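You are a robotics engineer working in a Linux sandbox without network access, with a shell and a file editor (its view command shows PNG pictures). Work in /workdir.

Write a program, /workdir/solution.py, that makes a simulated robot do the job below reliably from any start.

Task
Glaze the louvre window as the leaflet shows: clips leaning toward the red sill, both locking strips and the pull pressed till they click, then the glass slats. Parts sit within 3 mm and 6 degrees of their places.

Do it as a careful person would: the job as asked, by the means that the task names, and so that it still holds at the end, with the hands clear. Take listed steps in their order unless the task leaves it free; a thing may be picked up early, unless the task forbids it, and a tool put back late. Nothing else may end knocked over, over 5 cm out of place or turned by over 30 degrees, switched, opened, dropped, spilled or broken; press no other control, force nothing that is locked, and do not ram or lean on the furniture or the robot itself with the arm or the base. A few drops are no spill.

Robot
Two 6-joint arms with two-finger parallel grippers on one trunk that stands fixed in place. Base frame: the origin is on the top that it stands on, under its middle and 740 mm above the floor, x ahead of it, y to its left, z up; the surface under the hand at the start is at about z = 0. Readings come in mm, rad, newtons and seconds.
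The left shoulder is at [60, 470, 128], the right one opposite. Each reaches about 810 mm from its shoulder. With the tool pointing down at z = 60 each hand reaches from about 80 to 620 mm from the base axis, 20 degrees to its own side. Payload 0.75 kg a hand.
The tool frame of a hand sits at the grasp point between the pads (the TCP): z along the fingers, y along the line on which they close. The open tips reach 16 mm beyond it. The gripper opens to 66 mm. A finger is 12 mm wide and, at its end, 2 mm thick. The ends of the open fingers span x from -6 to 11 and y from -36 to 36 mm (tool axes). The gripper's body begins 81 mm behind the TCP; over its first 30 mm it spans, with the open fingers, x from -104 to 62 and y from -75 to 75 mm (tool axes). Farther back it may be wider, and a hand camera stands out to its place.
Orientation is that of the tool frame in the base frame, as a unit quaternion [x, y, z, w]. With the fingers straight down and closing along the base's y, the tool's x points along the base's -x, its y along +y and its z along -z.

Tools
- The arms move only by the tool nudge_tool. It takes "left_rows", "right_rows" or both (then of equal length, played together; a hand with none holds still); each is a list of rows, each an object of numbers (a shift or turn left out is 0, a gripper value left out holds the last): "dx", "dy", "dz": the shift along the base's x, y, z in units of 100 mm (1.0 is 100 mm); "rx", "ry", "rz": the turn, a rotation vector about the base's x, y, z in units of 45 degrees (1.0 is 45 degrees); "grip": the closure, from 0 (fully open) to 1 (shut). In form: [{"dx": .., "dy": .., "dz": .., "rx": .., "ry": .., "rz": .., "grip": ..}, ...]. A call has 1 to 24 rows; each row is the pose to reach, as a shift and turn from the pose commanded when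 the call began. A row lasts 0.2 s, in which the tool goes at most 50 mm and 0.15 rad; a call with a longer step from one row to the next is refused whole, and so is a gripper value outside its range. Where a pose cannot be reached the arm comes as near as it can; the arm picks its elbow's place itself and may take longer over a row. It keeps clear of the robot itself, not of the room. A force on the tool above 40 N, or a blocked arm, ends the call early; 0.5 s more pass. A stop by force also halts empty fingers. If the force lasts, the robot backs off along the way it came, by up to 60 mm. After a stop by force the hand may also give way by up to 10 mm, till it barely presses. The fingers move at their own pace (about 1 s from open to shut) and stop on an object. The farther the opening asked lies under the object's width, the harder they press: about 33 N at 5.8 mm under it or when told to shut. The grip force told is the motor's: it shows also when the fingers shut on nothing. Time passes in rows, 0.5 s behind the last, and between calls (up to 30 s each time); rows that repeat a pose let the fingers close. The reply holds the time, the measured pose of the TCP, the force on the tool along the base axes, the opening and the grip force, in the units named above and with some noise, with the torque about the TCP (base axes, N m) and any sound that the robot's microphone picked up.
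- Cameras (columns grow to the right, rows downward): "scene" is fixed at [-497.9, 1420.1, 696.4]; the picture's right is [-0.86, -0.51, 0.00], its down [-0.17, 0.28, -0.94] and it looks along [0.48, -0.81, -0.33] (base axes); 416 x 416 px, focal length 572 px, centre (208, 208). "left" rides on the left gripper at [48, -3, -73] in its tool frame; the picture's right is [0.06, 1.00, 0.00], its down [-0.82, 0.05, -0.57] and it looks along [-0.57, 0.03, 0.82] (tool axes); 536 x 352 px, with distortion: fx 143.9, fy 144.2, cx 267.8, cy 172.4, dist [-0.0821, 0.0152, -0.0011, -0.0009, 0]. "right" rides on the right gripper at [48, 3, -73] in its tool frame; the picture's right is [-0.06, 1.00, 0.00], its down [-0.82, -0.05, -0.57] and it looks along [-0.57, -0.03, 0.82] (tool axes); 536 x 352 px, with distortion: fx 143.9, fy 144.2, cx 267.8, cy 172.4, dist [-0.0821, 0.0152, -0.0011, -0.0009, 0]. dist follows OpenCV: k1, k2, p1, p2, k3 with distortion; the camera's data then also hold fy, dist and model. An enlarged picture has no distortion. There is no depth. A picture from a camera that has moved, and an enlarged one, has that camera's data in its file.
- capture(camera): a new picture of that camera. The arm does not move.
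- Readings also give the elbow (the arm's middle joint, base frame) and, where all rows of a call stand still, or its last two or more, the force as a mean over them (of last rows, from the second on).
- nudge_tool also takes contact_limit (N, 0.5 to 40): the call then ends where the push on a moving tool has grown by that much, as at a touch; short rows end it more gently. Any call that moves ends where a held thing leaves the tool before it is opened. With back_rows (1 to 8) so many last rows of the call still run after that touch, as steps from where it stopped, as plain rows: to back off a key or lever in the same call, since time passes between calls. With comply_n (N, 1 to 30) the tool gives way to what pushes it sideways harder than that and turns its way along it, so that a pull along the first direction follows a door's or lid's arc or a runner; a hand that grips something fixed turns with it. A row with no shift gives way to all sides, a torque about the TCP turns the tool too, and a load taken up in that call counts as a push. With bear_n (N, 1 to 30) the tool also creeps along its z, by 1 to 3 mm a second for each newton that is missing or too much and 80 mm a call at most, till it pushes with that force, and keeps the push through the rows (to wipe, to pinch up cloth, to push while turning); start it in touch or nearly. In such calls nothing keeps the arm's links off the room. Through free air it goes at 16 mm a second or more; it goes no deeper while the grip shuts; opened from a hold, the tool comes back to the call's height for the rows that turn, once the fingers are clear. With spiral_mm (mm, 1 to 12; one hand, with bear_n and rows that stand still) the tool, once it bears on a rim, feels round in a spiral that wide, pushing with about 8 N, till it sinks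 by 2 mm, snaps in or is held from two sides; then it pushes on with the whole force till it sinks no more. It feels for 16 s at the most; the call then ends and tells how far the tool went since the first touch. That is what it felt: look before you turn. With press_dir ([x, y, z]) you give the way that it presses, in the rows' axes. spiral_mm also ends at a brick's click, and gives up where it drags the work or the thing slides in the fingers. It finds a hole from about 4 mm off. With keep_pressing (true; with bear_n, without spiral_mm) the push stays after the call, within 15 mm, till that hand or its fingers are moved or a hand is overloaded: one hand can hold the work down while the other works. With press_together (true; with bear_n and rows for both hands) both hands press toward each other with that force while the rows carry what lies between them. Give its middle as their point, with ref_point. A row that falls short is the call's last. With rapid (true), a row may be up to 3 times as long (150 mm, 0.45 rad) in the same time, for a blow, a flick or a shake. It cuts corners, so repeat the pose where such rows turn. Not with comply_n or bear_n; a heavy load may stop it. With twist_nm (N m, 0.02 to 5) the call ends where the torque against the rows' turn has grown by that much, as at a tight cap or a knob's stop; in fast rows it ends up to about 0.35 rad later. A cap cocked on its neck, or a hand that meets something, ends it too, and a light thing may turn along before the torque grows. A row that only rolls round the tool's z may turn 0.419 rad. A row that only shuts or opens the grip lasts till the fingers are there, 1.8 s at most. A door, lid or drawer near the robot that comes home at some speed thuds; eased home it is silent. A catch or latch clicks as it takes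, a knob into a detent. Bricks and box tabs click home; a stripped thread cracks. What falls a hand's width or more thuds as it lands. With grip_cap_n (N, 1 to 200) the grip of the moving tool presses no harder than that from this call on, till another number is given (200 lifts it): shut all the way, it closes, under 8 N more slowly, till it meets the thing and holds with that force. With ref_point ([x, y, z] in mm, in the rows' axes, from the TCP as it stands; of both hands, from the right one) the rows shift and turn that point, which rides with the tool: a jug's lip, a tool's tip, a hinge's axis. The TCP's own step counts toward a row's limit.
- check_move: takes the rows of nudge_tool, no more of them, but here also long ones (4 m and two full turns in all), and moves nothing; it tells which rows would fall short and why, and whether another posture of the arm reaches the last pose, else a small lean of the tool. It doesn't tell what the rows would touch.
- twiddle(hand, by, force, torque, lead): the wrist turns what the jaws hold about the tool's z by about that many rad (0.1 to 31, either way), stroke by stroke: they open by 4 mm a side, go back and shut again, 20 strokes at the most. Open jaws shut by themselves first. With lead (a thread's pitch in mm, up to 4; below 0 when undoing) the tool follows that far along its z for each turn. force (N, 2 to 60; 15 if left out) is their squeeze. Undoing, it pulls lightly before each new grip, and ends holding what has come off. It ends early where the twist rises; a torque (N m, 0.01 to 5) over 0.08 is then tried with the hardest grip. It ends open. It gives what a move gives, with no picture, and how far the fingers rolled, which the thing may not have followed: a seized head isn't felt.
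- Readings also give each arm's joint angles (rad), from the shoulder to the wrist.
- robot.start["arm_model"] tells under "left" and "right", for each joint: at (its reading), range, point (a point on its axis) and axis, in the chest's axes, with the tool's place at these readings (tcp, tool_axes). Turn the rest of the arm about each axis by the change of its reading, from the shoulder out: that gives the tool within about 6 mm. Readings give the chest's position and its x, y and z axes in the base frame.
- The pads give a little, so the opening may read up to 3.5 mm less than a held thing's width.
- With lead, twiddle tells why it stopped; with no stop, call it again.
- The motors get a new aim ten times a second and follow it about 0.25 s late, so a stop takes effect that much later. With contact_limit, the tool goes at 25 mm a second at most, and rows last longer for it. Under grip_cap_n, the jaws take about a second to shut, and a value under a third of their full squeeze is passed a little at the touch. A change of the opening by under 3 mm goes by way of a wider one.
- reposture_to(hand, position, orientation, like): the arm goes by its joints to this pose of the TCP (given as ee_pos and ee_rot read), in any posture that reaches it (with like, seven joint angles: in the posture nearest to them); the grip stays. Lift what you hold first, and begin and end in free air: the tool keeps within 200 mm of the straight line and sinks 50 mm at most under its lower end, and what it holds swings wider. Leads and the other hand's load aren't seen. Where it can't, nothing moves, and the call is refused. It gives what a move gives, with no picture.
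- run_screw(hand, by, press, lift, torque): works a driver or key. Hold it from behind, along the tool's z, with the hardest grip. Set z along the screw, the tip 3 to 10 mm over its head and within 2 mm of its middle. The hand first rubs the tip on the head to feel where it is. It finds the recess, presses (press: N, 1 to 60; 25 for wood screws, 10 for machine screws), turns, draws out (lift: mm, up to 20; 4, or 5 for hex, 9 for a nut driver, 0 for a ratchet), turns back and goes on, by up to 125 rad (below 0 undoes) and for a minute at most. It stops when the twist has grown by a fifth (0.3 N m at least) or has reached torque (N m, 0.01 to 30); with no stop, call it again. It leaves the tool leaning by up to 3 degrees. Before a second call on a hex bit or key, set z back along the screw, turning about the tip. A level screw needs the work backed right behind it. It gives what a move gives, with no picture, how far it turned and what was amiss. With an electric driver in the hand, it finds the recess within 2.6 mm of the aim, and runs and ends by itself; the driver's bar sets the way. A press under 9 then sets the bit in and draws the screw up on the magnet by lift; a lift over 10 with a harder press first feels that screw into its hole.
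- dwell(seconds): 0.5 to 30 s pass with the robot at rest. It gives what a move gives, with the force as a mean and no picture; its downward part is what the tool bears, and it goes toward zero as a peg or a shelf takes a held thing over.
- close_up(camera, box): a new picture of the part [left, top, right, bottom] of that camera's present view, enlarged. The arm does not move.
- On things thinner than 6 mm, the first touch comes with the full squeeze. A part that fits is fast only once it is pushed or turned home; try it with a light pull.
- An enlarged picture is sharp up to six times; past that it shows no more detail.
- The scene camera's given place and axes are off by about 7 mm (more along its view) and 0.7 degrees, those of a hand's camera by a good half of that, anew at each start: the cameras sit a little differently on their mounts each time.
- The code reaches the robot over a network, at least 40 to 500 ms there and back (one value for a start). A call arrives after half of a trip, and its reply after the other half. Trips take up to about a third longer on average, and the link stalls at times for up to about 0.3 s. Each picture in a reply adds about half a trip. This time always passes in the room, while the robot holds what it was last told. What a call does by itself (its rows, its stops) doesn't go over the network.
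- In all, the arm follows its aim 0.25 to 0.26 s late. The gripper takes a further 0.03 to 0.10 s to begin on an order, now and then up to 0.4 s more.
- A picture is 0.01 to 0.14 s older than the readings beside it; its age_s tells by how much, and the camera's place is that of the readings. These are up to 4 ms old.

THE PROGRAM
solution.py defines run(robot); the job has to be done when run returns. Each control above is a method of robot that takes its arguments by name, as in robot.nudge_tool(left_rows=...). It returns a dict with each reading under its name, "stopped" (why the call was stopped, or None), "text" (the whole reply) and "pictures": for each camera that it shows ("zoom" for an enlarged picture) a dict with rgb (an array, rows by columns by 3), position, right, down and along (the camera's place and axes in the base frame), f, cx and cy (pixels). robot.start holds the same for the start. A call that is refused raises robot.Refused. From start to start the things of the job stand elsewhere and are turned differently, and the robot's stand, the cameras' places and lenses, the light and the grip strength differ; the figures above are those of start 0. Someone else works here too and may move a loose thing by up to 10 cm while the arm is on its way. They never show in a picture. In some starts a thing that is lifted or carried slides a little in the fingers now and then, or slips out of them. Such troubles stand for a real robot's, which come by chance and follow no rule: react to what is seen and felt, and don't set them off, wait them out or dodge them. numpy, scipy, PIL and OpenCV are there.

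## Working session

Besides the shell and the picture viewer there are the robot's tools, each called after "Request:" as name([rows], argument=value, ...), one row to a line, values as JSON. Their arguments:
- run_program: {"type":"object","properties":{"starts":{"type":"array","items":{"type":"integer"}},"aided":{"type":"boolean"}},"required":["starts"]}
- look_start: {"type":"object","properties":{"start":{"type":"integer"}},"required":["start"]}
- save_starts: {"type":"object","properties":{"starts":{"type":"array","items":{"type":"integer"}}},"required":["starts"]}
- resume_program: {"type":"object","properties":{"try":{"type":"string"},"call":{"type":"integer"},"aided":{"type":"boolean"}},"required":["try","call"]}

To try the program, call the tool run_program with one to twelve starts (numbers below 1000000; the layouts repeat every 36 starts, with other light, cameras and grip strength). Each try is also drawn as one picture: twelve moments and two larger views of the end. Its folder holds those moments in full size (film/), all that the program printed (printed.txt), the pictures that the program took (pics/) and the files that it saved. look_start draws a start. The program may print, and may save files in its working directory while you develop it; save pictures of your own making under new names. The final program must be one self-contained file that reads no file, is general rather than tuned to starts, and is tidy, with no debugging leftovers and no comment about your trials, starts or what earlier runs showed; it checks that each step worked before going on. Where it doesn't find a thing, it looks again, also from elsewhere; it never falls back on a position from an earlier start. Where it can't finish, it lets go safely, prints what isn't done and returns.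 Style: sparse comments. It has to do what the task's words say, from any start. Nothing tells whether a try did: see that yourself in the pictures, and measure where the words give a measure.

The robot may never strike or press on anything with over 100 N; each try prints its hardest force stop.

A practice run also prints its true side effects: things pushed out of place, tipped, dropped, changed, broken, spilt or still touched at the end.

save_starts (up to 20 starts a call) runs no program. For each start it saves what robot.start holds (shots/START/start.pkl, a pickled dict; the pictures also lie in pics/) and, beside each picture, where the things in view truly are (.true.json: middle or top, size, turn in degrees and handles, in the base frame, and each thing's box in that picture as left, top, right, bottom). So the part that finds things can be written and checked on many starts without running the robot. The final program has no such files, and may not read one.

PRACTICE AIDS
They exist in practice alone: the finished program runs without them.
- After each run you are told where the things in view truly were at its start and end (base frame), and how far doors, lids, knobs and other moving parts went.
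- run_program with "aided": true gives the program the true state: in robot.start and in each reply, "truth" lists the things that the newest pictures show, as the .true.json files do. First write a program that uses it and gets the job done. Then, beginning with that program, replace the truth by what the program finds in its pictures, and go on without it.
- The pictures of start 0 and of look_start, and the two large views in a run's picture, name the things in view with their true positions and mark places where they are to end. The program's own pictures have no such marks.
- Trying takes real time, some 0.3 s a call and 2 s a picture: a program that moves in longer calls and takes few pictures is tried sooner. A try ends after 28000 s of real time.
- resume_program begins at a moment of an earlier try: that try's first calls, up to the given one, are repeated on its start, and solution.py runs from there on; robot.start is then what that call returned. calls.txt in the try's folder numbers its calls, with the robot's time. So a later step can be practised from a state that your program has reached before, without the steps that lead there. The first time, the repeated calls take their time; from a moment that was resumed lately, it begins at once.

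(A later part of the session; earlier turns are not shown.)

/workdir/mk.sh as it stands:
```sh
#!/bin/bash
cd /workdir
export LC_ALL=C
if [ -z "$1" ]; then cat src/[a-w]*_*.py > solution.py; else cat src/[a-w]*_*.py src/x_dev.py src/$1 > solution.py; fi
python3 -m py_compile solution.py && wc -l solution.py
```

```bash
cd /workdir && cat src/i_job.py src/x_dev.py src/x_full.py dev/pv.py dev/h.py
```

```text
# ---------------------------------------------------------------- handling parts

ATTEMPTS = 7


def squared(grip, planned):
    """The grip after the pads have centred the part and turned its faces to theirs."""
    centre = apply(grip @ inv(planned), PAD)
    turn = twist(np.r_[0, 0, 0, np.cross(grip[:3, :3] @ planned[1, :3], (0, 1, 0))])
    return shift(centre[0], 0, centre[2]) @ turn @ shift(*-centre) @ grip


class Job(Scene):
    """Picks the parts up, passes them from hand to hand and sets them in."""

    frame_lost = False

    @property
    def holder(self):
        return next((arm for arm in self.arms if arm.held), None)

    def approach(self, arm, part, grip, opening):
        """Go to the standoff and measure the part from there; a long one also from beside it."""
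        kind, shots, bodies = part.kind, [], self.bodies()
        standoff = part.T @ inv(grip) @ shift(z=-STANDOFF)
        peeks = arm.solve(standoff @ shift(y=np.array([-35, 35, -20, 20])))
        room = np.minimum(arm.room(peeks, bodies, opening), 10)
        if kind.long and room.max() > 4:
            arm.go(peeks[room.argmax()], bodies, opening)
            shots.append(self.rig.snap(arm, part.corners(8)))
            arm.glide(standoff, step=10)
        else:
            arm.go(arm.solve(standoff), bodies, opening)
        shots.append(self.rig.snap(arm, part.corners(8)))
        for doubt in (kind.doubt(3, 1.5 if kind.long else 3), kind.doubt(6, 5)):
            T, quality, _ = fit(kind.solid, part.T, shots, doubt, loose=spread(.15, .05) if kind.long else None,
                                bodies=self.bodies(part), starts=100)
            if quality > GOOD_FIT:
                part.T = T
                return
        raise Trouble(f'the {kind.name} is not where it was')

    def grasp(self, arm, part, grip, width):
        """Move in from the standoff and shut the fingers on the part."""
        name, tool = part.kind.name, part.T @ inv(grip)
        arm.way_out, opening = tool @ shift(z=-STANDOFF), arm.width
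        arm.glide(tool @ shift(z=-24), step=8)
        arm.settle(tool @ shift(z=-15), PAD, (opening - width) / 8, 3)
        arm.glide(tool, step=3, free=False)
        if norm(apply(arm.tool(), PAD) - apply(tool, PAD)) > 2.5:
            arm.glide(tool @ shift(z=1), free=False)
        if norm(apply(arm.tool(), PAD) - apply(tool, PAD)) > 4:
            raise Trouble(f'the fingers met something at the {name}')
        held = squared(inv(arm.tool()) @ part.T, grip)
        arm.fingers(0)
        LOG('   width %.1f of %.1f' % (arm.width, width))
        if not max(width - 4, 2) < arm.width < width + 2.5:
            arm.fingers(opening)
            raise Trouble(f'the fingers did not close on the {name}')
        arm.held, arm.way_out, self.carried = (part.kind, held), None, part

    def check_grip(self, arm, shots):
        """Measure how the part sits in the hand."""
        (kind, grip), part, tool = arm.held, self.carried, arm.tool()
        loose = spread(.15, .05) if len(shots) > 1 else None
        for doubt in (spread((2, 1, 2), (1, 2.5, 1)), spread((5, 1.5, 5), (3, 9, 3))):
            T, quality, _ = fit(kind.solid, tool @ grip, shots, doubt, tool @ shift(*PAD), loose,
                                bodies=self.bodies(), starts=100)
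            if quality > GOOD_FIT:
                arm.held, part.T = (kind, inv(tool) @ T), T
                return
        raise Trouble(f'the {kind.name} is not made out in the hand')

    def glance(self, arm):
        """Check the grip with the hand's own camera, which sees a long part only edge on."""
        part = self.carried
        part.T = arm.tool() @ arm.held[1]
        if arm.width < 2:
            raise Trouble(f'the {part.kind.name} has slipped out')
        if not part.kind.long:
            self.check_grip(arm, [self.rig.snap(arm, part.corners(8))])

    def examine(self, arm):
        """Find the grip anew with both cameras."""
        part = self.carried
        part.T = arm.tool() @ arm.held[1]
        side, reach = arm.tool()[:3, 1], 110 + part.kind.solid.radius
        shots = [self.view(arm.other, part.points(), reach, lambda toward: -2 * abs(toward @ side), part, part.corners(30)),
                 self.rig.snap(arm, part.corners(30))]
        tool = arm.tool()
        swivels = tool @ shift(*PAD) @ ry([0, -12, 12, -25, 25, -45, 45]) @ shift(*-PAD) @ arm.held[1]
        quality, T = max((fit(part.kind.solid, guess, shots, spread((5, 1.5, 5), (2, 6, 2)), tool @ shift(*PAD),
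                              spread(.7, .2), bodies=self.bodies(), starts=100)[1::-1] for guess in swivels),
                         key=lambda found: found[0])
        LOG('   examine %.2f' % quality, D6(part.T, T), 'pic', len(PICS)); [keep('examine %.2f' % quality, shot, [(part.kind.solid, T)]) for shot in shots]
        if quality < GOOD_FIT:
            raise Trouble(f'the {part.kind.name} is not made out in the hand')
        arm.held, part.T = (part.kind, inv(tool) @ T), T

    def pick(self, plan):
        """Take up the handiest loose part of the plan's kind."""
        def loose():
            return [part for part in self.parts if part.kind is plan.kind and part.place is None]

        if not loose():
            for arm in self.arms:
                self.park(arm)
            self.list_parts(self.look_round(self.bodies(), 30))
        if not loose():
            raise Trouble(f'no {plan.kind.name} is in sight')
        part = min(loose(), key=lambda part: min(plan.first(self.arms, part.T, self.bodies(part))[0], 30) + 6 * part.tries)
        part.tries += 1
        self.locate(part)
        cost, *choice = plan.first(self.arms, part.T, self.bodies(part))
        LOG('   plan %.1f' % cost, *([choice[0].name, apply(inv(choice[1]), PAD).round(), inv(choice[1])[:3, 2], *choice[2:]] if choice else []))
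        if cost == np.inf:
            raise Trouble(f'no hand gets at the {part.kind.name}')
        arm, grip, width, opening = choice
        self.park(arm.other, arm.solve(part.T @ inv(grip)))
        self.approach(arm, part, grip, opening)
        self.grasp(arm, part, grip, width)
        part.home = part.T
        up = part.T[:3, 2] * np.sign(part.T[2, 2]) * 70 if part.kind is SLAT else (0, 0, 50)
        arm.way_out = shift(*up) @ arm.tool()
        arm.back_off()
        self.glance(arm)

    def hand_over(self, giver, grip, width):
        taker, part = giver.other, self.carried
        give = meeting(giver, grip, width, self.bodies())
        self.park(taker, give)
        giver.go(give, self.bodies())
        self.glance(giver)
        self.approach(taker, part, grip, width + PICK_PLAY)
        self.grasp(taker, part, grip, width)
        self.release(giver, STANDOFF)
        self.park(giver)
        self.glance(taker)

    def release(self, arm, back):
        arm.held, arm.way_out = None, arm.tool() @ shift(z=-back)
        arm.fingers(arm.width + PLACE_PLAY + 1)
        arm.back_off()

    def bring(self, plan):
        """Pass the carried part between the hands till one can set it in; gives the turn in which it goes in."""
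        for done in range(4):
            arm, options = self.holder, []
            while len(options) < 3 and all(cost > len(options) * HANDOVER_COST + 1.5 for cost, _ in options):
                (cost,), (choice,) = plan.onward(arm, arm.held[1][None], np.array([arm.width + 1]), len(options))
                options.append((cost + 3 * done * len(options), choice))
            hops = np.argmin([cost for cost, _ in options])
            cost, choice = options[hops]
            LOG('   bring', arm.name, np.array([c for c, _ in options]))
            if cost == np.inf:
                break
            if not hops:
                return choice
            self.hand_over(arm, *choice)
        self.lay_down(self.holder)
        raise Trouble(f'the {plan.kind.name} was not held so that it could go in')

    def watch(self, arm, part, goal):
        """Put the free camera where it sees the part and its place from the side."""
        kind, holder = part.kind, arm.other
        part.T = holder.tool() @ holder.held[1]
        tips = apply(goal @ shift(z=kind.travel), kind.tips)
        points = np.r_[part.points()[::2], np.resize(tips, (20, 3)) + RNG.normal(size=(20, 3)) * (3, 3, 0) + (0, 0, 3)]
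        across = unit(tips[0] - tips[1]) if kind.long else unit((holder.tool() @ holder.mount)[:3, 3] - tips[0])
        for last in (False, False, True):
            try:
                arm.go(arm.viewpoint(points, 110 + kind.solid.radius, self.bodies(),
                                     lambda toward: 3 * abs(toward[:, 2] - .6) + 2.5 * abs(toward @ across),
                                     self.bodies()), self.bodies(), OPEN)
                return
            except Trouble:
                if last:
                    raise

    def insert(self, arm, k, turn):
        """Set the carried part into its place and press it home."""
        rig, part, (kind, place) = self.rig, self.carried, PLACES[k]
        low, high = kind.solid.low - 12, kind.solid.high + (12, 12, 21 + kind.travel)

        def above(up, change=np.eye(4)):
            return rig.frame @ place @ shift(z=up) @ change @ turn @ inv(arm.held[1])

        def heights():
            """How far each tip still is above its seat."""
            return apply(inv(rig.frame @ place) @ arm.tool() @ arm.held[1] @ inv(turn), kind.tips)[:, 2] - kind.tips[:, 2]

        def look(arms):
            part.T = arm.tool() @ arm.held[1]
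            self.check_grip(arm, self.sight(arms, box(*zip(low, high), rig.frame @ place), part))
            LOG('   tips', (apply(inv(rig.frame @ place) @ part.T @ inv(turn), kind.tips) - kind.tips).round(1).tolist())

        def push(depth):
            down = -(rig.frame @ place)[:3, 2] * (heights().mean() + depth)
            arm.glide(shift(*down) @ arm.tool(), step=2.5, free=False)
            LOG('   heights', heights())

        self.park(arm.other, arm.solve(above(kind.travel + 35)))
        arm.go(arm.solve(above(kind.travel + 35)), self.bodies())
        arm.way_out = above(kind.travel + 35)
        arm.glide(above(kind.travel + 10), step=6)
        self.watch(arm.other, part, rig.frame @ place)
        for attempt in range(5):
            look([arm.other, arm])
            if kind is SLAT:
                entered = self.enter_slat(arm, above, (-1) ** attempt)
            else:
                entered = self.enter_peg(arm, above, heights, kind, apply(arm.held[1] @ inv(turn), kind.tips))
            if entered and kind.long:
                part.T = arm.tool() @ arm.held[1]
                look([arm.other, arm])
                entered = heights().max() < (56 if kind is SLAT else kind.travel - 2.2)
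            if entered:
                clicks = rig.clicks
                for depth in (3, 8, 14, 20, 26) if kind in (STRIP, PULL) else (3, 8):
                    push(depth)
                    if rig.clicks > clicks if kind in (STRIP, PULL) else heights().mean() < (3 if kind is SLAT else 1.5):
                        arm.glide(arm.tool(), free=False)
                        return
                if heights().max() < 3:
                    arm.glide(arm.tool(), free=False)
                    return
            arm.glide(shift(*(rig.frame @ place)[:3, 2] * (kind.travel + 10 - heights().min())) @ arm.tool(), free=False)
        raise Trouble(f'the {kind.name} does not go in')

    @staticmethod
    def enter_peg(arm, above, heights, kind, tips):
        """Lower the tips into their holes; where they land on the rim, feel round for them."""
        arm.glide(above(kind.travel + 6), step=2)
        arm.settle(above(kind.travel + 2.5), tips, 1, 3)
        arm.glide(above(kind.travel - 5), step=1.5, free=False)
        LOG('   heights', heights())
        if heights().max() > kind.travel - (4 if kind.long else 2.5):
            steps = np.arange(1, 23)
            wiggle = shift(*(1.3 + steps / 8) * [np.cos(steps * .75), np.sin(steps * .75)]) @ rz(.6 * kind.long * np.sin(steps * .5))
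            arm.glide(*above(kind.travel - 5, wiggle), above(kind.travel - 5), step=9, free=False)
            LOG('   wiggled', heights())
        return heights().max() < kind.travel - 1.5

    @staticmethod
    def enter_slat(arm, above, end):
        """Dip one corner into its clip, slide it against the web, then lower the other."""
        def tilted(x, up, degrees):
            return above(up, shift(116 * end + x * end, 0, -45) @ ry(degrees * end) @ shift(-116 * end, 0, 45))

        arm.glide(tilted(-5, 78, 4))
        arm.settle(tilted(-5, 72, 4), PAD, 1.2, 2)
        arm.glide(tilted(-5, 53, 4), tilted(3, 52, 4), tilted(2.5, 51, 0), tilted(0, 46, 0), step=2, free=False)
        return True

    def inspect(self, arm, part, k):
        """Let go and see that the part sits in its place."""
        kind, place = PLACES[k]
        part.T, self.carried = arm.tool() @ arm.held[1], None
        self.release(arm, 35)
        shots = self.sight([arm.other, arm], part.corners(30), part)
        goal = self.rig.frame @ place
        guess = min(goal @ kind.turns, key=lambda T: angle(T, part.T))
        T, quality, _ = fit(kind.solid, guess, shots, kind.doubt(2, 2), loose=spread(.15, .05), bodies=self.bodies(part))
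        off, turned = norm(apply(T, kind.solid.middle) - apply(guess, kind.solid.middle)), angle(T, guess)
        LOG('END', k, '%.2f off %.1f turned %.1f' % (quality, off, turned), D6(guess, T), 'pic', len(PICS)); [keep('end %.2f' % quality, shot, [(kind.solid, T)]) for shot in shots]
        if quality < .5 or off > 3 or turned > 6:
            raise Trouble(f'the {kind.name} does not sit in its place')
        part.place = k

    def lay_down(self, arm):
        """Put the carried part back, or else on a free spot of the table."""
        (kind, grip), part, n = arm.held, self.carried, 1500
        lying = rz(RNG.uniform(0, 360, n)) @ pose(np.array([part.home, arm.tool() @ grip])[np.arange(n) % 2, :3, :3])
        lying = shift(*RNG.uniform((180, -450), (560, 450), (n, 2)).T, 1 - apply(lying, kind.solid.corners)[..., 2].min(1)) @ lying
        lying = lying[clearance(apply(shift(z=30) @ lying, kind.balls[:, :3]), 40, self.bodies() + FIXTURES) > -12]
        lying = np.r_[shift(z=1) @ part.home @ kind.turns, lying]
        tools = lying @ inv(grip)
        rows = np.stack([tools, shift(z=60) @ tools, tools @ shift(z=-35)], 1)
        cost = rate(arm, rows, np.full(len(rows), round(arm.width + PLACE_PLAY)), self.bodies())
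        cost[len(kind.turns):] += 3 + apply(lying, kind.centre)[len(kind.turns):, 2] / 5
        if cost.min() == np.inf:
            raise Trouble(f'there is no room to lay the {kind.name} down')
        tool, lifted, _ = rows[cost.argmin()]
        self.park(arm.other, arm.solve(lifted))
        arm.go(arm.solve(lifted), self.bodies())
        arm.glide(tool, free=False)
        part.T, self.carried = arm.tool() @ grip, None
        self.release(arm, 35)

    def recover(self):
        """Get the hands clear and learn what is held and where the frame is."""
        for arm in sorted(self.arms, key=lambda arm: arm.held is not None):
            if arm.held and arm.width < 2:
                self.carried.T, arm.held = arm.tool() @ arm.held[1], None
            arm.back_off()
        if self.carried and not self.holder:
            dropped, self.carried = self.carried, None
            self.search(dropped)
        if self.frame_lost:
            arm = self.holder.other if self.holder else self.arms[0]
            self.park(arm.other)
            points = apply(self.rig.frame, lathe(((220, 40), (100, 40)), 8))
            shots = [self.view(arm, points, 380, lambda toward: 4 * abs(toward[:, 2] - .9) + toward @ side, None)
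                     for side in apply(rz([0, 120, 240]), (1, 0, 0))]
            self.rig.find_frame(shots, self.fitted())
            self.frame_lost = False
        if self.holder:
            self.examine(self.holder)

    def fill(self, k):
        """Bring a part into the k-th place, trying again after any trouble."""
        kind, place = PLACES[k]
        for attempt in range(ATTEMPTS):
            try:
                if attempt:
                    self.recover()
                plan = Plan(kind, self.rig.frame @ place, self.bodies())
                if not self.carried:
                    self.pick(plan)
                    plan = Plan(kind, self.rig.frame @ place, self.bodies())
                turn = self.bring(plan)
                self.insert(self.holder, k, turn)
                return self.inspect(self.holder, self.carried, k)
            except Trouble:
                if attempt == ATTEMPTS - 1:
                    raise

    def finish(self):
        """Lay down what is still held and move both hands away."""
        steps = [arm.back_off for arm in self.arms] + [lambda: self.holder and self.lay_down(self.holder)]
        for step in steps + [lambda arm=arm: self.park(arm) for arm in self.arms]:
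            try:
                step()
            except Trouble as trouble:
                print(trouble)


def run(robot):
    job, done = Job(robot), 0
    try:
        job.take_stock()
        for done in range(len(PLACES)):
            job.fill(done)
        print('The window is glazed.')
    except Trouble as trouble:
        print(f'Stopped: {trouble}. Not fitted:', ', '.join(kind.name for kind, _ in PLACES[done:]))
    job.finish()

import pickle, io, json, os, time
KINDS={k.name:k for k in (WHITE,BLACK,STRIP,PULL,SLAT)}
SOLIDS={n:v for n,v in list(globals().items()) if isinstance(v,Solid)}
SOLIDS.update({k.name:k.solid for k in KINDS.values()})
class Spy:
    def __init__(s,robot,n=0):
        s.robot,s.n,s.start,s.Refused,s.texts=robot,n,robot.start,robot.Refused,[]
    def __getattr__(s,tool):
        def f(**k):
            r=getattr(s.robot,tool)(**k); s.n+=1; s.last=r
            t=r.get('text','')
            extra=[l for l in t.split('\n') if l.strip() and not l.startswith(('left_','right_','time_s','chest','left joints allow','right joints allow'))]
            if tool!='close_up' and (r.get('stopped') or extra): LOG('   #%d %s | %s | %s'%(s.n,tool,r.get('stopped'),' '.join(extra)[:300]))
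            return r
        return f
LOGF=[None]
def LOG(*a):
    if LOGF[0] is None: LOGF[0]=open('log.txt','a')
    print(*a,file=LOGF[0],flush=True)
Shot.__getstate__=lambda s: dict(s.__dict__,cache={})
class _P(pickle.Pickler):
    def persistent_id(s,o):
        if isinstance(o,Kind): return ('k',o.name)
        if isinstance(o,Spy): return ('r',0)
        if isinstance(o,type) and o.__name__ in ('Job','Scene','Rig','Arm','Shot','Part','Solid','Plan'): return ('c',o.__name__)
        if isinstance(o,Solid):
            for n,v in SOLIDS.items():
                if v is o: return ('s',n)
class _U(pickle.Unpickler):
    robot=None
    def persistent_load(s,p): return KINDS[p[1]] if p[0]=='k' else SOLIDS[p[1]] if p[0]=='s' else globals()[p[1]] if p[0]=='c' else s.robot
    def find_class(s,m,n): return globals()[n] if n in ('Job','Scene','Rig','Arm','Shot','Part','Solid','Plan') else super().find_class(m,n)
def dump(o,f):
    with open(f,'wb') as h: _P(h,4).dump(o)
def undump(f,robot=None):
    u=_U(open(f,'rb')); u.robot=robot; return u.load()
np.set_printoptions(precision=2,suppress=True,linewidth=190)
def D6(A,B):
    d=untwist(inv(A)@B); return np.r_[d[:3],np.degrees(d[3:])]
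def guesses(kind,c): return shift(*c)@pose(Rotation.random(2500,1).as_matrix())@shift(*-kind.centre)
MOVES=[]; PICS=[]
_learn=Arm.learn
def learn(s,q,way):
    MOVES.append((s.name,q,way,s.q,s.aim,s.held and s.held[0].mass)); _learn(s,q,way)
Arm.learn=learn
def mark(job,name):
    dump((job,job.rig.robot.n),name+'.pkl'); LOG('== mark',name,'call',job.rig.robot.n)
def resume(robot,f):
    spy=Spy(robot); job,spy.n=undump(f,spy); return job
def keep(tag,shot,bodies):
    s=copy(shot); s.rgb=cv2.imencode('.jpg',np.uint8(s.rgb),[1,95])[1]; s.cache={}
    PICS.append((tag,s,[(FRAME if nameof(b)=='?' else b,T.copy()) for b,T in bodies]))
def finish():
    dump(PICS,'pics.pkl'); dump(MOVES,'moves.pkl')
def pics(run):
    P=undump(f'/workdir/runs/{run}/pics.pkl')
    for _,s,_ in P:
        if s.rgb.ndim<3: s.rgb=cv2.imdecode(s.rgb,1)
    return P
def nameof(solid): return next((n for n,v in SOLIDS.items() if v is solid),'?')
import sys as _sys
def spy_on():
    global fit
    _fit=fit
    def fit(solid,T,shots,prior,*a,**k):
        r=_fit(solid,T,shots,prior,*a,**k); who=_sys._getframe(1).f_code.co_name
        if who in ('approach','check_grip','sight'):
            if who!='sight' or len(PICS): 
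                if who!='sight': LOG('   fit',who,nameof(solid),'q %.2f'%r[1],'d',apply(r[0],solid.middle)-apply(T,solid.middle),D6(T,r[0])[3:],'pic',len(PICS))
                if who!='sight' or r[1]<.62:
                    for s in shots: keep('%s %.2f'%(who,r[1]),s,[(solid,r[0])])
        return r
    _sight=Rig.sight
    def sight(s,shot,*a,**k):
        ok=_sight(s,shot,*a,**k)
        if len(PICS): LOG('   sight',shot.arm.name,ok,'%.2f'%s.last[0],s.last[1]*[1,1,1,57,57,57])
        return ok
    Rig.sight=sight
    _glide=Arm.glide
    def glide(s,*T,**k):
        _glide(s,*T,**k); r=s.rig.reading
        LOG('   #%d'%s.rig.robot.n,s.name[0],_sys._getframe(1).f_code.co_name,'w%.1f'%s.width,'z%.1f'%apply(s.tool(),PAD)[2],'miss',(apply(s.tool(),PAD)-apply(T[-1],PAD)).round(1),D6(T[-1],s.tool())[3:].round(1),'F',np.array(r[s.name+'_force']).round())
    Arm.glide=glide
    def init(s,*a): Exception.__init__(s,*a); LOG('!! ',*a)
    Trouble.__init__=init
    def wrap(name):
        f=getattr(Job,name)
        def g(s,*a,**k):
            LOG('>',name,'#%d t%.0f cpu%.0f'%(s.rig.robot.n,s.rig.reading['time_s'],time.process_time()),*[x.name if isinstance(x,(Arm,Kind)) else (x.kind.name,x.T[:3,3].round().tolist()) if isinstance(x,Part) else x for x in a if isinstance(x,(Arm,Part,Kind,int))])
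            return f(s,*a,**k)
        setattr(Job,name,g)
    for name in ('pick','hand_over','insert','fill','recover','search','locate','lay_down','finish'):
        if hasattr(Job,name): wrap(name)
_run=run
def checkpoints():
    _fill=Job.fill
    def fill(s,k):
        mark(s,'k%d'%k); return _fill(s,k)
    Job.fill=fill
def run(robot):
    spy_on(); checkpoints()
    try: _run(Spy(robot))
    finally:
        import resource
        LOG('cpu',time.process_time(),'mem',resource.getrusage(0).ru_maxrss//1000); finish()
from h import *
# usage: pv.py run_dir cols scale [tags or indices]
d=sys.argv[1]; P=pics(d); sel=sys.argv[4:]
ims=[]
for i,(tag,s,b) in enumerate(P):
    if sel and not (str(i) in sel or tag.split()[0] in sel): continue
    im=draw(s,b,float(sys.argv[3])); cv2.putText(im,f'{i} {tag}',(4,14),0,.45,(0,255,255)); ims.append(im)
print(len(P),len(ims))
sheet(ims,int(sys.argv[2]))
import sys,glob,pickle,time,json
src=''.join(open(f).read() for f in sorted(glob.glob('/workdir/src/[a-w]*_*.py'))+['/workdir/src/x_dev.py'])
open('/tmp/core.py','w').write(src); sys.path.insert(0,'/tmp')
from core import *
import core
np.set_printoptions(precision=2,suppress=True,linewidth=190)
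S12=[0,1,5,6,8,15,18,19,21,27,29,34]
def things(s):
    T={}
    for c in ['scene','left','right']:
        for t in json.load(open(f'/workdir/shots/{s}/pics/000_{c}.true.json'))['things']: T[(t['name'],tuple(t['centre']))]=t
    return list(T.values())
def load(s,run='012'):
    log,st,sp=pickle.load(open(f'/workdir/runs/{run}_start{s}/log.pkl','rb'))
    class Rb: start=dict(st,pictures=sp)
    rig=Rig(Rb); shots=[]
    for n,r,aim,p in log:
        rig.reading=r
        for a in rig.arms: a.update()
        shots.append(rig.shot(rig.arms[n=='right'],p))
    return rig,shots
def draw(shot,bodies,sc=1,col=(0,0,255),occ=()):
    im=cv2.resize(np.uint8(shot.rgb)[...,::-1],None,fx=sc,fy=sc,interpolation=cv2.INTER_CUBIC)
    for solid,T in bodies:
        if not hasattr(solid,'at'): solid=Solid(solid.pieces,4)
        _,uv,_=edge_samples(solid,T,shot,shot.camera,list(occ),False)
        for u in uv: cv2.circle(im,tuple(np.int32(((u+.5)*sc-.5)*8).tolist()),6,col,-1,cv2.LINE_AA,3)
    return im
def sheet(ims,cols,f='/workdir/v/a.png',sc=1):
    H=max(i.shape[0] for i in ims);W=max(i.shape[1] for i in ims)
    M=np.zeros((H*((len(ims)+cols-1)//cols),W*cols,3),np.uint8)
    for k,i in enumerate(ims): M[k//cols*H:k//cols*H+i.shape[0],k%cols*W:k%cols*W+i.shape[1]]=i if i.ndim==3 else i[...,None]
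    cv2.imwrite(f,cv2.resize(M,None,fx=sc,fy=sc,interpolation=cv2.INTER_AREA))
def yaw(T): return np.degrees(np.arctan2(T[1,0],T[0,0]))
class Fake(Shot):
    def __init__(s,v):
        rgb,f,centre,camera,name,q,mount,table=v
        class A: pass
        s.arm=A(); s.arm.mount=mount; s.arm.table=table; s.arm.name=name
        s.rgb,s.f,s.centre,s.camera,s.q,s.width=rgb,f,centre,camera,q,66
        s.size=np.array(rgb.shape[1::-1]); s.cache={}
    def other_hand(s): return hand_solid(66),shift(z=-3000)
def meas(s):
    out,frame=pickle.load(open(f'/workdir/runs/013_start{s}/log.pkl','rb'))
    return {k:[Fake(v) for v in vs] for k,vs in out.items()},frame
import os
for f in glob.glob('/workdir/v/[ab].png'): os.remove(f)
```

```bash
cd /workdir && ./mk.sh x_full.py
```

```text
2040 solution.py
```

Request:
run_program(starts=[36,38,39,40,43,44])

```text
start 36: the program ran to its end; ended at 279 s after 140 calls; force stops 0; side effects: none; picture: runs/021_start36/film.png
truly, at the start (base frame, mm): louvre window frame middle [398.0, 3.0, 20.0], turned -96.0 degrees; slat clip middle [101.0, -136.0, 11.0], turned 156.0 degrees; slat clip middle [365.0, -355.0, 16.0], turned -100.0 degrees; slat clip middle [540.0, -361.0, 11.0], turned 109.0 degrees; slat clip middle [153.0, -221.0, 11.0], turned -42.0 degrees; slat clip middle [263.0, -300.0, 13.0], turned -90.0 degrees; slat clip middle [610.0, -281.0, 11.0], turned 90.0 degrees; glass slat middle [255.0, 315.0, 51.0], turned -90.0 degrees; glass slat middle [315.0, 315.0, 51.0], turned -90.0 degrees; glass slat middle [375.0, 315.0, 51.0], turned -90.0 degrees; locking strip middle [355.0, -208.0, 16.0], turned -90.0 degrees; locking strip middle [503.0, -496.0, 10.0], turned -92.0 degrees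; brass pull middle [355.0, -257.0, 18.0], turned 30.0 degrees; leaflet middle [671.0, 47.0, 133.0], turned -90.0 degrees
truly, at the end (base frame, mm): louvre window frame middle [397.0, 4.0, 20.0], turned -96.0 degrees; slat clip middle [344.0, 128.0, 52.0], turned -96.0 degrees; slat clip middle [365.0, -355.0, 16.0], turned -100.0 degrees; slat clip middle [419.0, 121.0, 52.0], turned -96.0 degrees; slat clip middle [153.0, -221.0, 11.0], turned -42.0 degrees; slat clip middle [263.0, -300.0, 13.0], turned -90.0 degrees; slat clip middle [610.0, -281.0, 11.0], turned 90.0 degrees; glass slat middle [255.0, 315.0, 51.0], turned -90.0 degrees; glass slat middle [315.0, 315.0, 51.0], turned -90.0 degrees; glass slat middle [375.0, 315.0, 51.0], turned -90.0 degrees; locking strip middle [355.0, -208.0, 16.0], turned -90.0 degrees; locking strip middle [503.0, -496.0, 10.0], turned -92.0 degrees; brass pull middle [355.0, -257.0, 18.0], turned 30.0 degrees
Stopped: no hand gets at the white clip. Not fitted: white clip, black clip, black clip, black clip, strip, strip, pull, slat, slat, slat

start 38: the program ran to its end; ended at 440 s after 217 calls; force stops 0; side effects: none; picture: runs/021_start38/film.png
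truly, at the start (base frame, mm): louvre window frame middle [319.0, 74.0, 20.0], turned 179.0 degrees; slat clip middle [144.0, -274.0, 11.0], turned -20.0 degrees; slat clip middle [246.0, -279.0, 13.0], turned -71.0 degrees; slat clip middle [654.0, -146.0, 11.0], turned -45.0 degrees; slat clip middle [88.0, -223.0, 11.0], turned -9.0 degrees; slat clip middle [452.0, -404.0, 11.0], turned -86.0 degrees; slat clip middle [538.0, -32.0, 11.0], turned 30.0 degrees; glass slat middle [255.0, 415.0, 51.0], turned -90.0 degrees; glass slat middle [315.0, 415.0, 51.0], turned -90.0 degrees; glass slat middle [375.0, 415.0, 51.0], turned -90.0 degrees; locking strip middle [355.0, -108.0, 16.0], turned -90.0 degrees; locking strip middle [390.0, -191.0, 15.0], turned -91.0 degrees; brass pull middle [279.0, -341.0, 21.0], turned -111.0 degrees; leaflet middle [678.0, 187.0, 133.0], turned -90.0 degrees
truly, at the end (base frame, mm): louvre window frame middle [320.0, 77.0, 20.0], turned 179.0 degrees; slat clip middle [437.0, -11.0, 52.0], turned 179.0 degrees; slat clip middle [440.0, 139.0, 52.0], turned 179.0 degrees; slat clip middle [438.0, 64.0, 52.0], turned 179.0 degrees; slat clip middle [201.0, 69.0, 52.0], turned 179.0 degrees; slat clip middle [203.0, 144.0, 52.0], turned 179.0 degrees; slat clip middle [538.0, -32.0, 11.0], turned 30.0 degrees; glass slat middle [255.0, 415.0, 51.0], turned -90.0 degrees; glass slat middle [315.0, 415.0, 51.0], turned -90.0 degrees; glass slat middle [375.0, 415.0, 51.0], turned -90.0 degrees; locking strip middle [355.0, -108.0, 16.0], turned -90.0 degrees; locking strip middle [390.0, -191.0, 15.0], turned -91.0 degrees; brass pull middle [279.0, -341.0, 21.0], turned -111.0 degrees
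Stopped: no hand gets at the black clip. Not fitted: black clip, strip, strip, pull, slat, slat, slat

start 39: the program ran to its end; ended at 666 s after 267 calls; force stops 0; side effects: none; picture: runs/021_start39/film.png
truly, at the start (base frame, mm): louvre window frame middle [397.0, 112.0, 20.0], turned -95.0 degrees; slat clip middle [323.0, -399.0, 11.0], turned 145.0 degrees; slat clip middle [63.0, -179.0, 11.0], turned -178.0 degrees; slat clip middle [108.0, 59.0, 11.0], turned 60.0 degrees; slat clip middle [365.0, -214.0, 12.0], turned 172.0 degrees; slat clip middle [155.0, -55.0, 11.0], turned -83.0 degrees; slat clip middle [246.0, -248.0, 12.0], turned 80.0 degrees; glass slat middle [255.0, 415.0, 51.0], turned -90.0 degrees; glass slat middle [315.0, 415.0, 51.0], turned -90.0 degrees; glass slat middle [375.0, 415.0, 51.0], turned -90.0 degrees; locking strip middle [416.0, -105.0, 15.0], turned -89.0 degrees; locking strip middle [355.0, -162.0, 16.0], turned -90.0 degrees; brass pull middle [545.0, -239.0, 18.0], turned 82.0 degrees; leaflet middle [674.0, 88.0, 133.0], turned -92.0 degrees
truly, at the end (base frame, mm): louvre window frame middle [403.0, 110.0, 20.0], turned -96.0 degrees; slat clip middle [426.0, 226.0, 52.0], turned -96.0 degrees; slat clip middle [501.0, 218.0, 52.0], turned -97.0 degrees; slat clip middle [352.0, 234.0, 52.0], turned -96.0 degrees; slat clip middle [400.0, -9.0, 52.0], turned -96.0 degrees; slat clip middle [325.0, -1.0, 52.0], turned -96.0 degrees; slat clip middle [246.0, -248.0, 12.0], turned 80.0 degrees; glass slat middle [255.0, 415.0, 51.0], turned -90.0 degrees; glass slat middle [315.0, 415.0, 51.0], turned -90.0 degrees; glass slat middle [375.0, 415.0, 51.0], turned -90.0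 degrees; locking strip middle [416.0, -105.0, 15.0], turned -89.0 degrees; locking strip middle [355.0, -162.0, 16.0], turned -90.0 degrees; brass pull middle [545.0, -239.0, 18.0], turned 82.0 degrees
Stopped: no hand gets at the black clip. Not fitted: black clip, strip, strip, pull, slat, slat, slat

start 40: the program ran to its end; ended at 461 s after 234 calls; force stops 0; side effects: none; picture: runs/021_start40/film.png
truly, at the start (base frame, mm): louvre window frame middle [385.0, 167.0, 20.0], turned -180.0 degrees; slat clip middle [91.0, -284.0, 11.0], turned 5.0 degrees; slat clip middle [475.0, -210.0, 11.0], turned 160.0 degrees; slat clip middle [147.0, -172.0, 11.0], turned -110.0 degrees; slat clip middle [413.0, -195.0, 13.0], turned 139.0 degrees; slat clip middle [302.0, -372.0, 11.0], turned -87.0 degrees; slat clip middle [127.0, 29.0, 11.0], turned 35.0 degrees; glass slat middle [255.0, 465.0, 51.0], turned -90.0 degrees; glass slat middle [315.0, 465.0, 51.0], turned -90.0 degrees; glass slat middle [375.0, 465.0, 51.0], turned -90.0 degrees; locking strip middle [355.0, -58.0, 16.0], turned -90.0 degrees; locking strip middle [355.0, -112.0, 16.0], turned -90.0 degrees; brass pull middle [508.0, -14.0, 18.0], turned -171.0 degrees; leaflet middle [678.0, 143.0, 133.0], turned -93.0 degrees
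truly, at the end (base frame, mm): louvre window frame middle [385.0, 167.0, 20.0], turned -180.0 degrees; slat clip middle [503.0, 158.0, 52.0], turned -180.0 degrees; slat clip middle [504.0, 83.0, 52.0], turned -180.0 degrees; slat clip middle [503.0, 233.0, 52.0], turned -180.0 degrees; slat clip middle [413.0, -195.0, 13.0], turned 139.0 degrees; slat clip middle [267.0, 156.0, 52.0], turned -180.0 degrees; slat clip middle [266.0, 231.0, 52.0], turned -180.0 degrees; glass slat middle [255.0, 465.0, 51.0], turned -90.0 degrees; glass slat middle [315.0, 465.0, 51.0], turned -90.0 degrees; glass slat middle [375.0, 465.0, 51.0], turned -90.0 degrees; locking strip middle [355.0, -58.0, 16.0], turned -90.0 degrees; locking strip middle [355.0, -112.0, 16.0], turned -90.0 degrees; brass pull middle [508.0, -14.0, 18.0], turned -171.0 degrees
Stopped: no hand gets at the black clip. Not fitted: black clip, strip, strip, pull, slat, slat, slat

start 43: the program ran to its end; ended at 281 s after 145 calls; force stops 0; side effects: none; picture: runs/021_start43/film.png
truly, at the start (base frame, mm): louvre window frame middle [385.0, 2.0, 20.0], turned -95.0 degrees; slat clip middle [161.0, -342.0, 11.0], turned -118.0 degrees; slat clip middle [45.0, -89.0, 11.0], turned -152.0 degrees; slat clip middle [485.0, -394.0, 11.0], turned -154.0 degrees; slat clip middle [428.0, -509.0, 11.0], turned 91.0 degrees; slat clip middle [261.0, -462.0, 13.0], turned 103.0 degrees; slat clip middle [525.0, -302.0, 11.0], turned -133.0 degrees; glass slat middle [255.0, 315.0, 51.0], turned -90.0 degrees; glass slat middle [315.0, 315.0, 51.0], turned -90.0 degrees; glass slat middle [375.0, 315.0, 51.0], turned -90.0 degrees; locking strip middle [355.0, -208.0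, 16.0], turned -90.0 degrees; locking strip middle [253.0, -279.0, 16.0], turned -93.0 degrees; brass pull middle [334.0, -451.0, 18.0], turned 102.0 degrees; leaflet middle [676.0, -65.0, 133.0], turned -85.0 degrees
truly, at the end (base frame, mm): louvre window frame middle [385.0, 2.0, 20.0], turned -95.0 degrees; slat clip middle [161.0, -342.0, 11.0], turned -118.0 degrees; slat clip middle [405.0, 119.0, 52.0], turned -95.0 degrees; slat clip middle [330.0, 125.0, 52.0], turned -95.0 degrees; slat clip middle [428.0, -509.0, 11.0], turned 91.0 degrees; slat clip middle [261.0, -462.0, 13.0], turned 103.0 degrees; slat clip middle [525.0, -302.0, 11.0], turned -133.0 degrees; glass slat middle [255.0, 315.0, 51.0], turned -90.0 degrees; glass slat middle [315.0, 315.0, 51.0], turned -90.0 degrees; glass slat middle [375.0, 315.0, 51.0], turned -90.0 degrees; locking strip middle [355.0, -208.0, 16.0], turned -90.0 degrees; locking strip middle [160.0, -275.0, 13.0], turned -93.0 degrees; brass pull middle [334.0, -451.0, 18.0], turned 102.0 degrees
Stopped: no hand gets at the white clip. Not fitted: white clip, black clip, black clip, black clip, strip, strip, pull, slat, slat, slat

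start 44: the program ran to its end; ended at 1221 s after 548 calls; force stops 0; side effects: none; picture: runs/021_start44/film.png
truly, at the start (base frame, mm): louvre window frame middle [343.0, 99.0, 20.0], turned -91.0 degrees; slat clip middle [108.0, 58.0, 11.0], turned -99.0 degrees; slat clip middle [264.0, -316.0, 37.0], turned -61.0 degrees; slat clip middle [578.0, -279.0, 11.0], turned -22.0 degrees; slat clip middle [125.0, -214.0, 11.0], turned -96.0 degrees; slat clip middle [588.0, -189.0, 11.0], turned -49.0 degrees; slat clip middle [244.0, -386.0, 11.0], turned -135.0 degrees; glass slat middle [255.0, 415.0, 51.0], turned -90.0 degrees; glass slat middle [315.0, 415.0, 51.0], turned -90.0 degrees; glass slat middle [375.0, 415.0, 51.0], turned -90.0 degrees; locking strip middle [355.0, -108.0, 16.0], turned -90.0 degrees; locking strip middle [355.0, -162.0, 16.0], turned -90.0 degrees; brass pull middle [520.0, -392.0, 18.0], turned -173.0 degrees; leaflet middle [685.0, 146.0, 133.0], turned -89.0 degrees
truly, at the end (base frame, mm): louvre window frame middle [341.0, 101.0, 20.0], turned -90.0 degrees; slat clip middle [277.0, 220.0, 52.0], turned -90.0 degrees; slat clip middle [427.0, 219.0, 52.0], turned -90.0 degrees; slat clip middle [352.0, 219.0, 52.0], turned -90.0 degrees; slat clip middle [275.0, -17.0, 52.0], turned -90.0 degrees; slat clip middle [425.0, -18.0, 52.0], turned -90.0 degrees; slat clip middle [350.0, -17.0, 52.0], turned -90.0 degrees; glass slat middle [255.0, 415.0, 51.0], turned -90.0 degrees; glass slat middle [315.0, 415.0, 51.0], turned -90.0 degrees; glass slat middle [375.0, 415.0, 51.0], turned -90.0 degrees; locking strip middle [473.0, 431.0, 10.0], turned 173.0 degrees; locking strip middle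 [355.0, -162.0, 16.0], turned -90.0 degrees; brass pull middle [520.0, -392.0, 18.0], turned -173.0 degrees
Stopped: the frame is not where it was. Not fitted: strip, strip, pull, slat, slat, slat
```

```bash
cd /workdir && for s in 36 38 39 40 43 44; do echo "== $s"; grep -E '^(!!|END|cpu)' runs/021_start$s/log.txt | cut -c1-130 | uniq -c; done
```

```text
== 36
      1 END 0 0.80 off 0.8 turned 2.2 [-0.25  0.31  0.23  0.78  2.08 -0.09] pic 6
      1 END 1 0.88 off 1.2 turned 3.4 [ 0.03  0.24  0.75  2.56  1.77 -1.48] pic 19
      7 !!  no hand gets at the white clip
      1 cpu 36.099906484 mem 234
== 38
      1 END 0 0.82 off 1.6 turned 2.4 [ 0.09  0.93 -0.75  2.11  1.09 -0.08] pic 6
      1 END 1 0.88 off 0.7 turned 2.8 [-0.7   0.74  0.33  2.17  1.69  0.33] pic 14
      1 END 2 0.86 off 0.8 turned 3.0 [-0.21  0.68  0.22  0.97  0.03  2.87] pic 25
      1 END 3 0.81 off 1.0 turned 0.9 [-0.52 -0.14 -0.75  0.18 -0.55  0.68] pic 33
      1 END 4 0.81 off 0.5 turned 1.2 [ 0.25 -0.07  0.22  0.78 -0.85  0.08] pic 41
      2 !!  the right arm does not reach
      5 !!  no hand gets at the black clip
      1 cpu 38.565109612 mem 235
== 39
      1 END 0 0.76 off 0.8 turned 1.7 [-0.32 -0.17  0.56  0.79  1.5  -0.11] pic 6
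      1 END 1 0.82 off 2.7 turned 1.6 [-0.14  0.54  3.14  1.56  0.15 -0.03] pic 17
      1 END 2 0.86 off 0.7 turned 1.3 [-0.28 -0.3   0.22  0.53  0.42 -1.15] pic 29
      1 END 3 0.91 off 1.3 turned 3.0 [-0.25  0.47  0.25  2.26 -1.71  0.88] pic 40
      1 END 4 0.78 off 0.6 turned 1.9 [ 0.33  0.54  0.21  1.77 -0.67 -0.17] pic 51
      7 !!  no hand gets at the black clip
      1 cpu 43.68407834 mem 235
== 40
      1 END 0 0.77 off 0.9 turned 0.9 [ 0.21 -0.14  0.56  0.28  0.66  0.57] pic 9
      1 END 1 0.91 off 0.7 turned 2.4 [-0.16  0.59  0.55  2.25  0.65  0.44] pic 20
      1 END 2 0.82 off 1.4 turned 1.9 [ 0.4  -0.19  0.42  1.57  0.49  0.94] pic 28
      1 END 3 0.77 off 1.5 turned 1.4 [-0.38 -0.13 -0.57  0.96 -0.75 -0.7 ] pic 36
      1 END 4 0.88 off 0.6 turned 2.0 [ 0.81 -0.02  0.67  0.8  -1.83  0.17] pic 44
      7 !!  no hand gets at the black clip
      1 cpu 42.003495451 mem 234
== 43
      1 END 0 0.91 off 1.0 turned 2.4 [ 0.32  0.37  0.59  1.99  1.04 -0.74] pic 9
      1 END 1 0.93 off 0.8 turned 2.9 [-0.04  0.62  0.43  2.28  1.33 -1.08] pic 20
      7 !!  no hand gets at the white clip
      1 cpu 36.505588911 mem 235
== 44
      1 END 0 0.85 off 1.4 turned 2.9 [ 0.55  0.41  1.17  2.46  1.28 -0.73] pic 9
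      1 END 1 0.92 off 0.7 turned 2.7 [-0.24  0.61  0.33  2.19  1.23 -1.08] pic 20
      1 END 2 0.81 off 0.8 turned 2.6 [-0.63  0.45 -0.03  1.78  1.9  -0.5 ] pic 31
      1 END 3 0.74 off 0.9 turned 2.8 [ 0.42  0.33  0.04  1.26 -2.46  0.4 ] pic 39
      1 END 4 0.76 off 1.1 turned 2.4 [ 0.24  0.47 -0.07  1.9  -1.23 -0.86] pic 50
      2 !!  the black clip is not where it was
      1 END 5 0.75 off 1.6 turned 2.3 [ 0.48  0.52 -0.92  1.56 -1.67 -0.25] pic 72
      7 !!  the frame is not where it was
      1 cpu 74.046972053 mem 234
```

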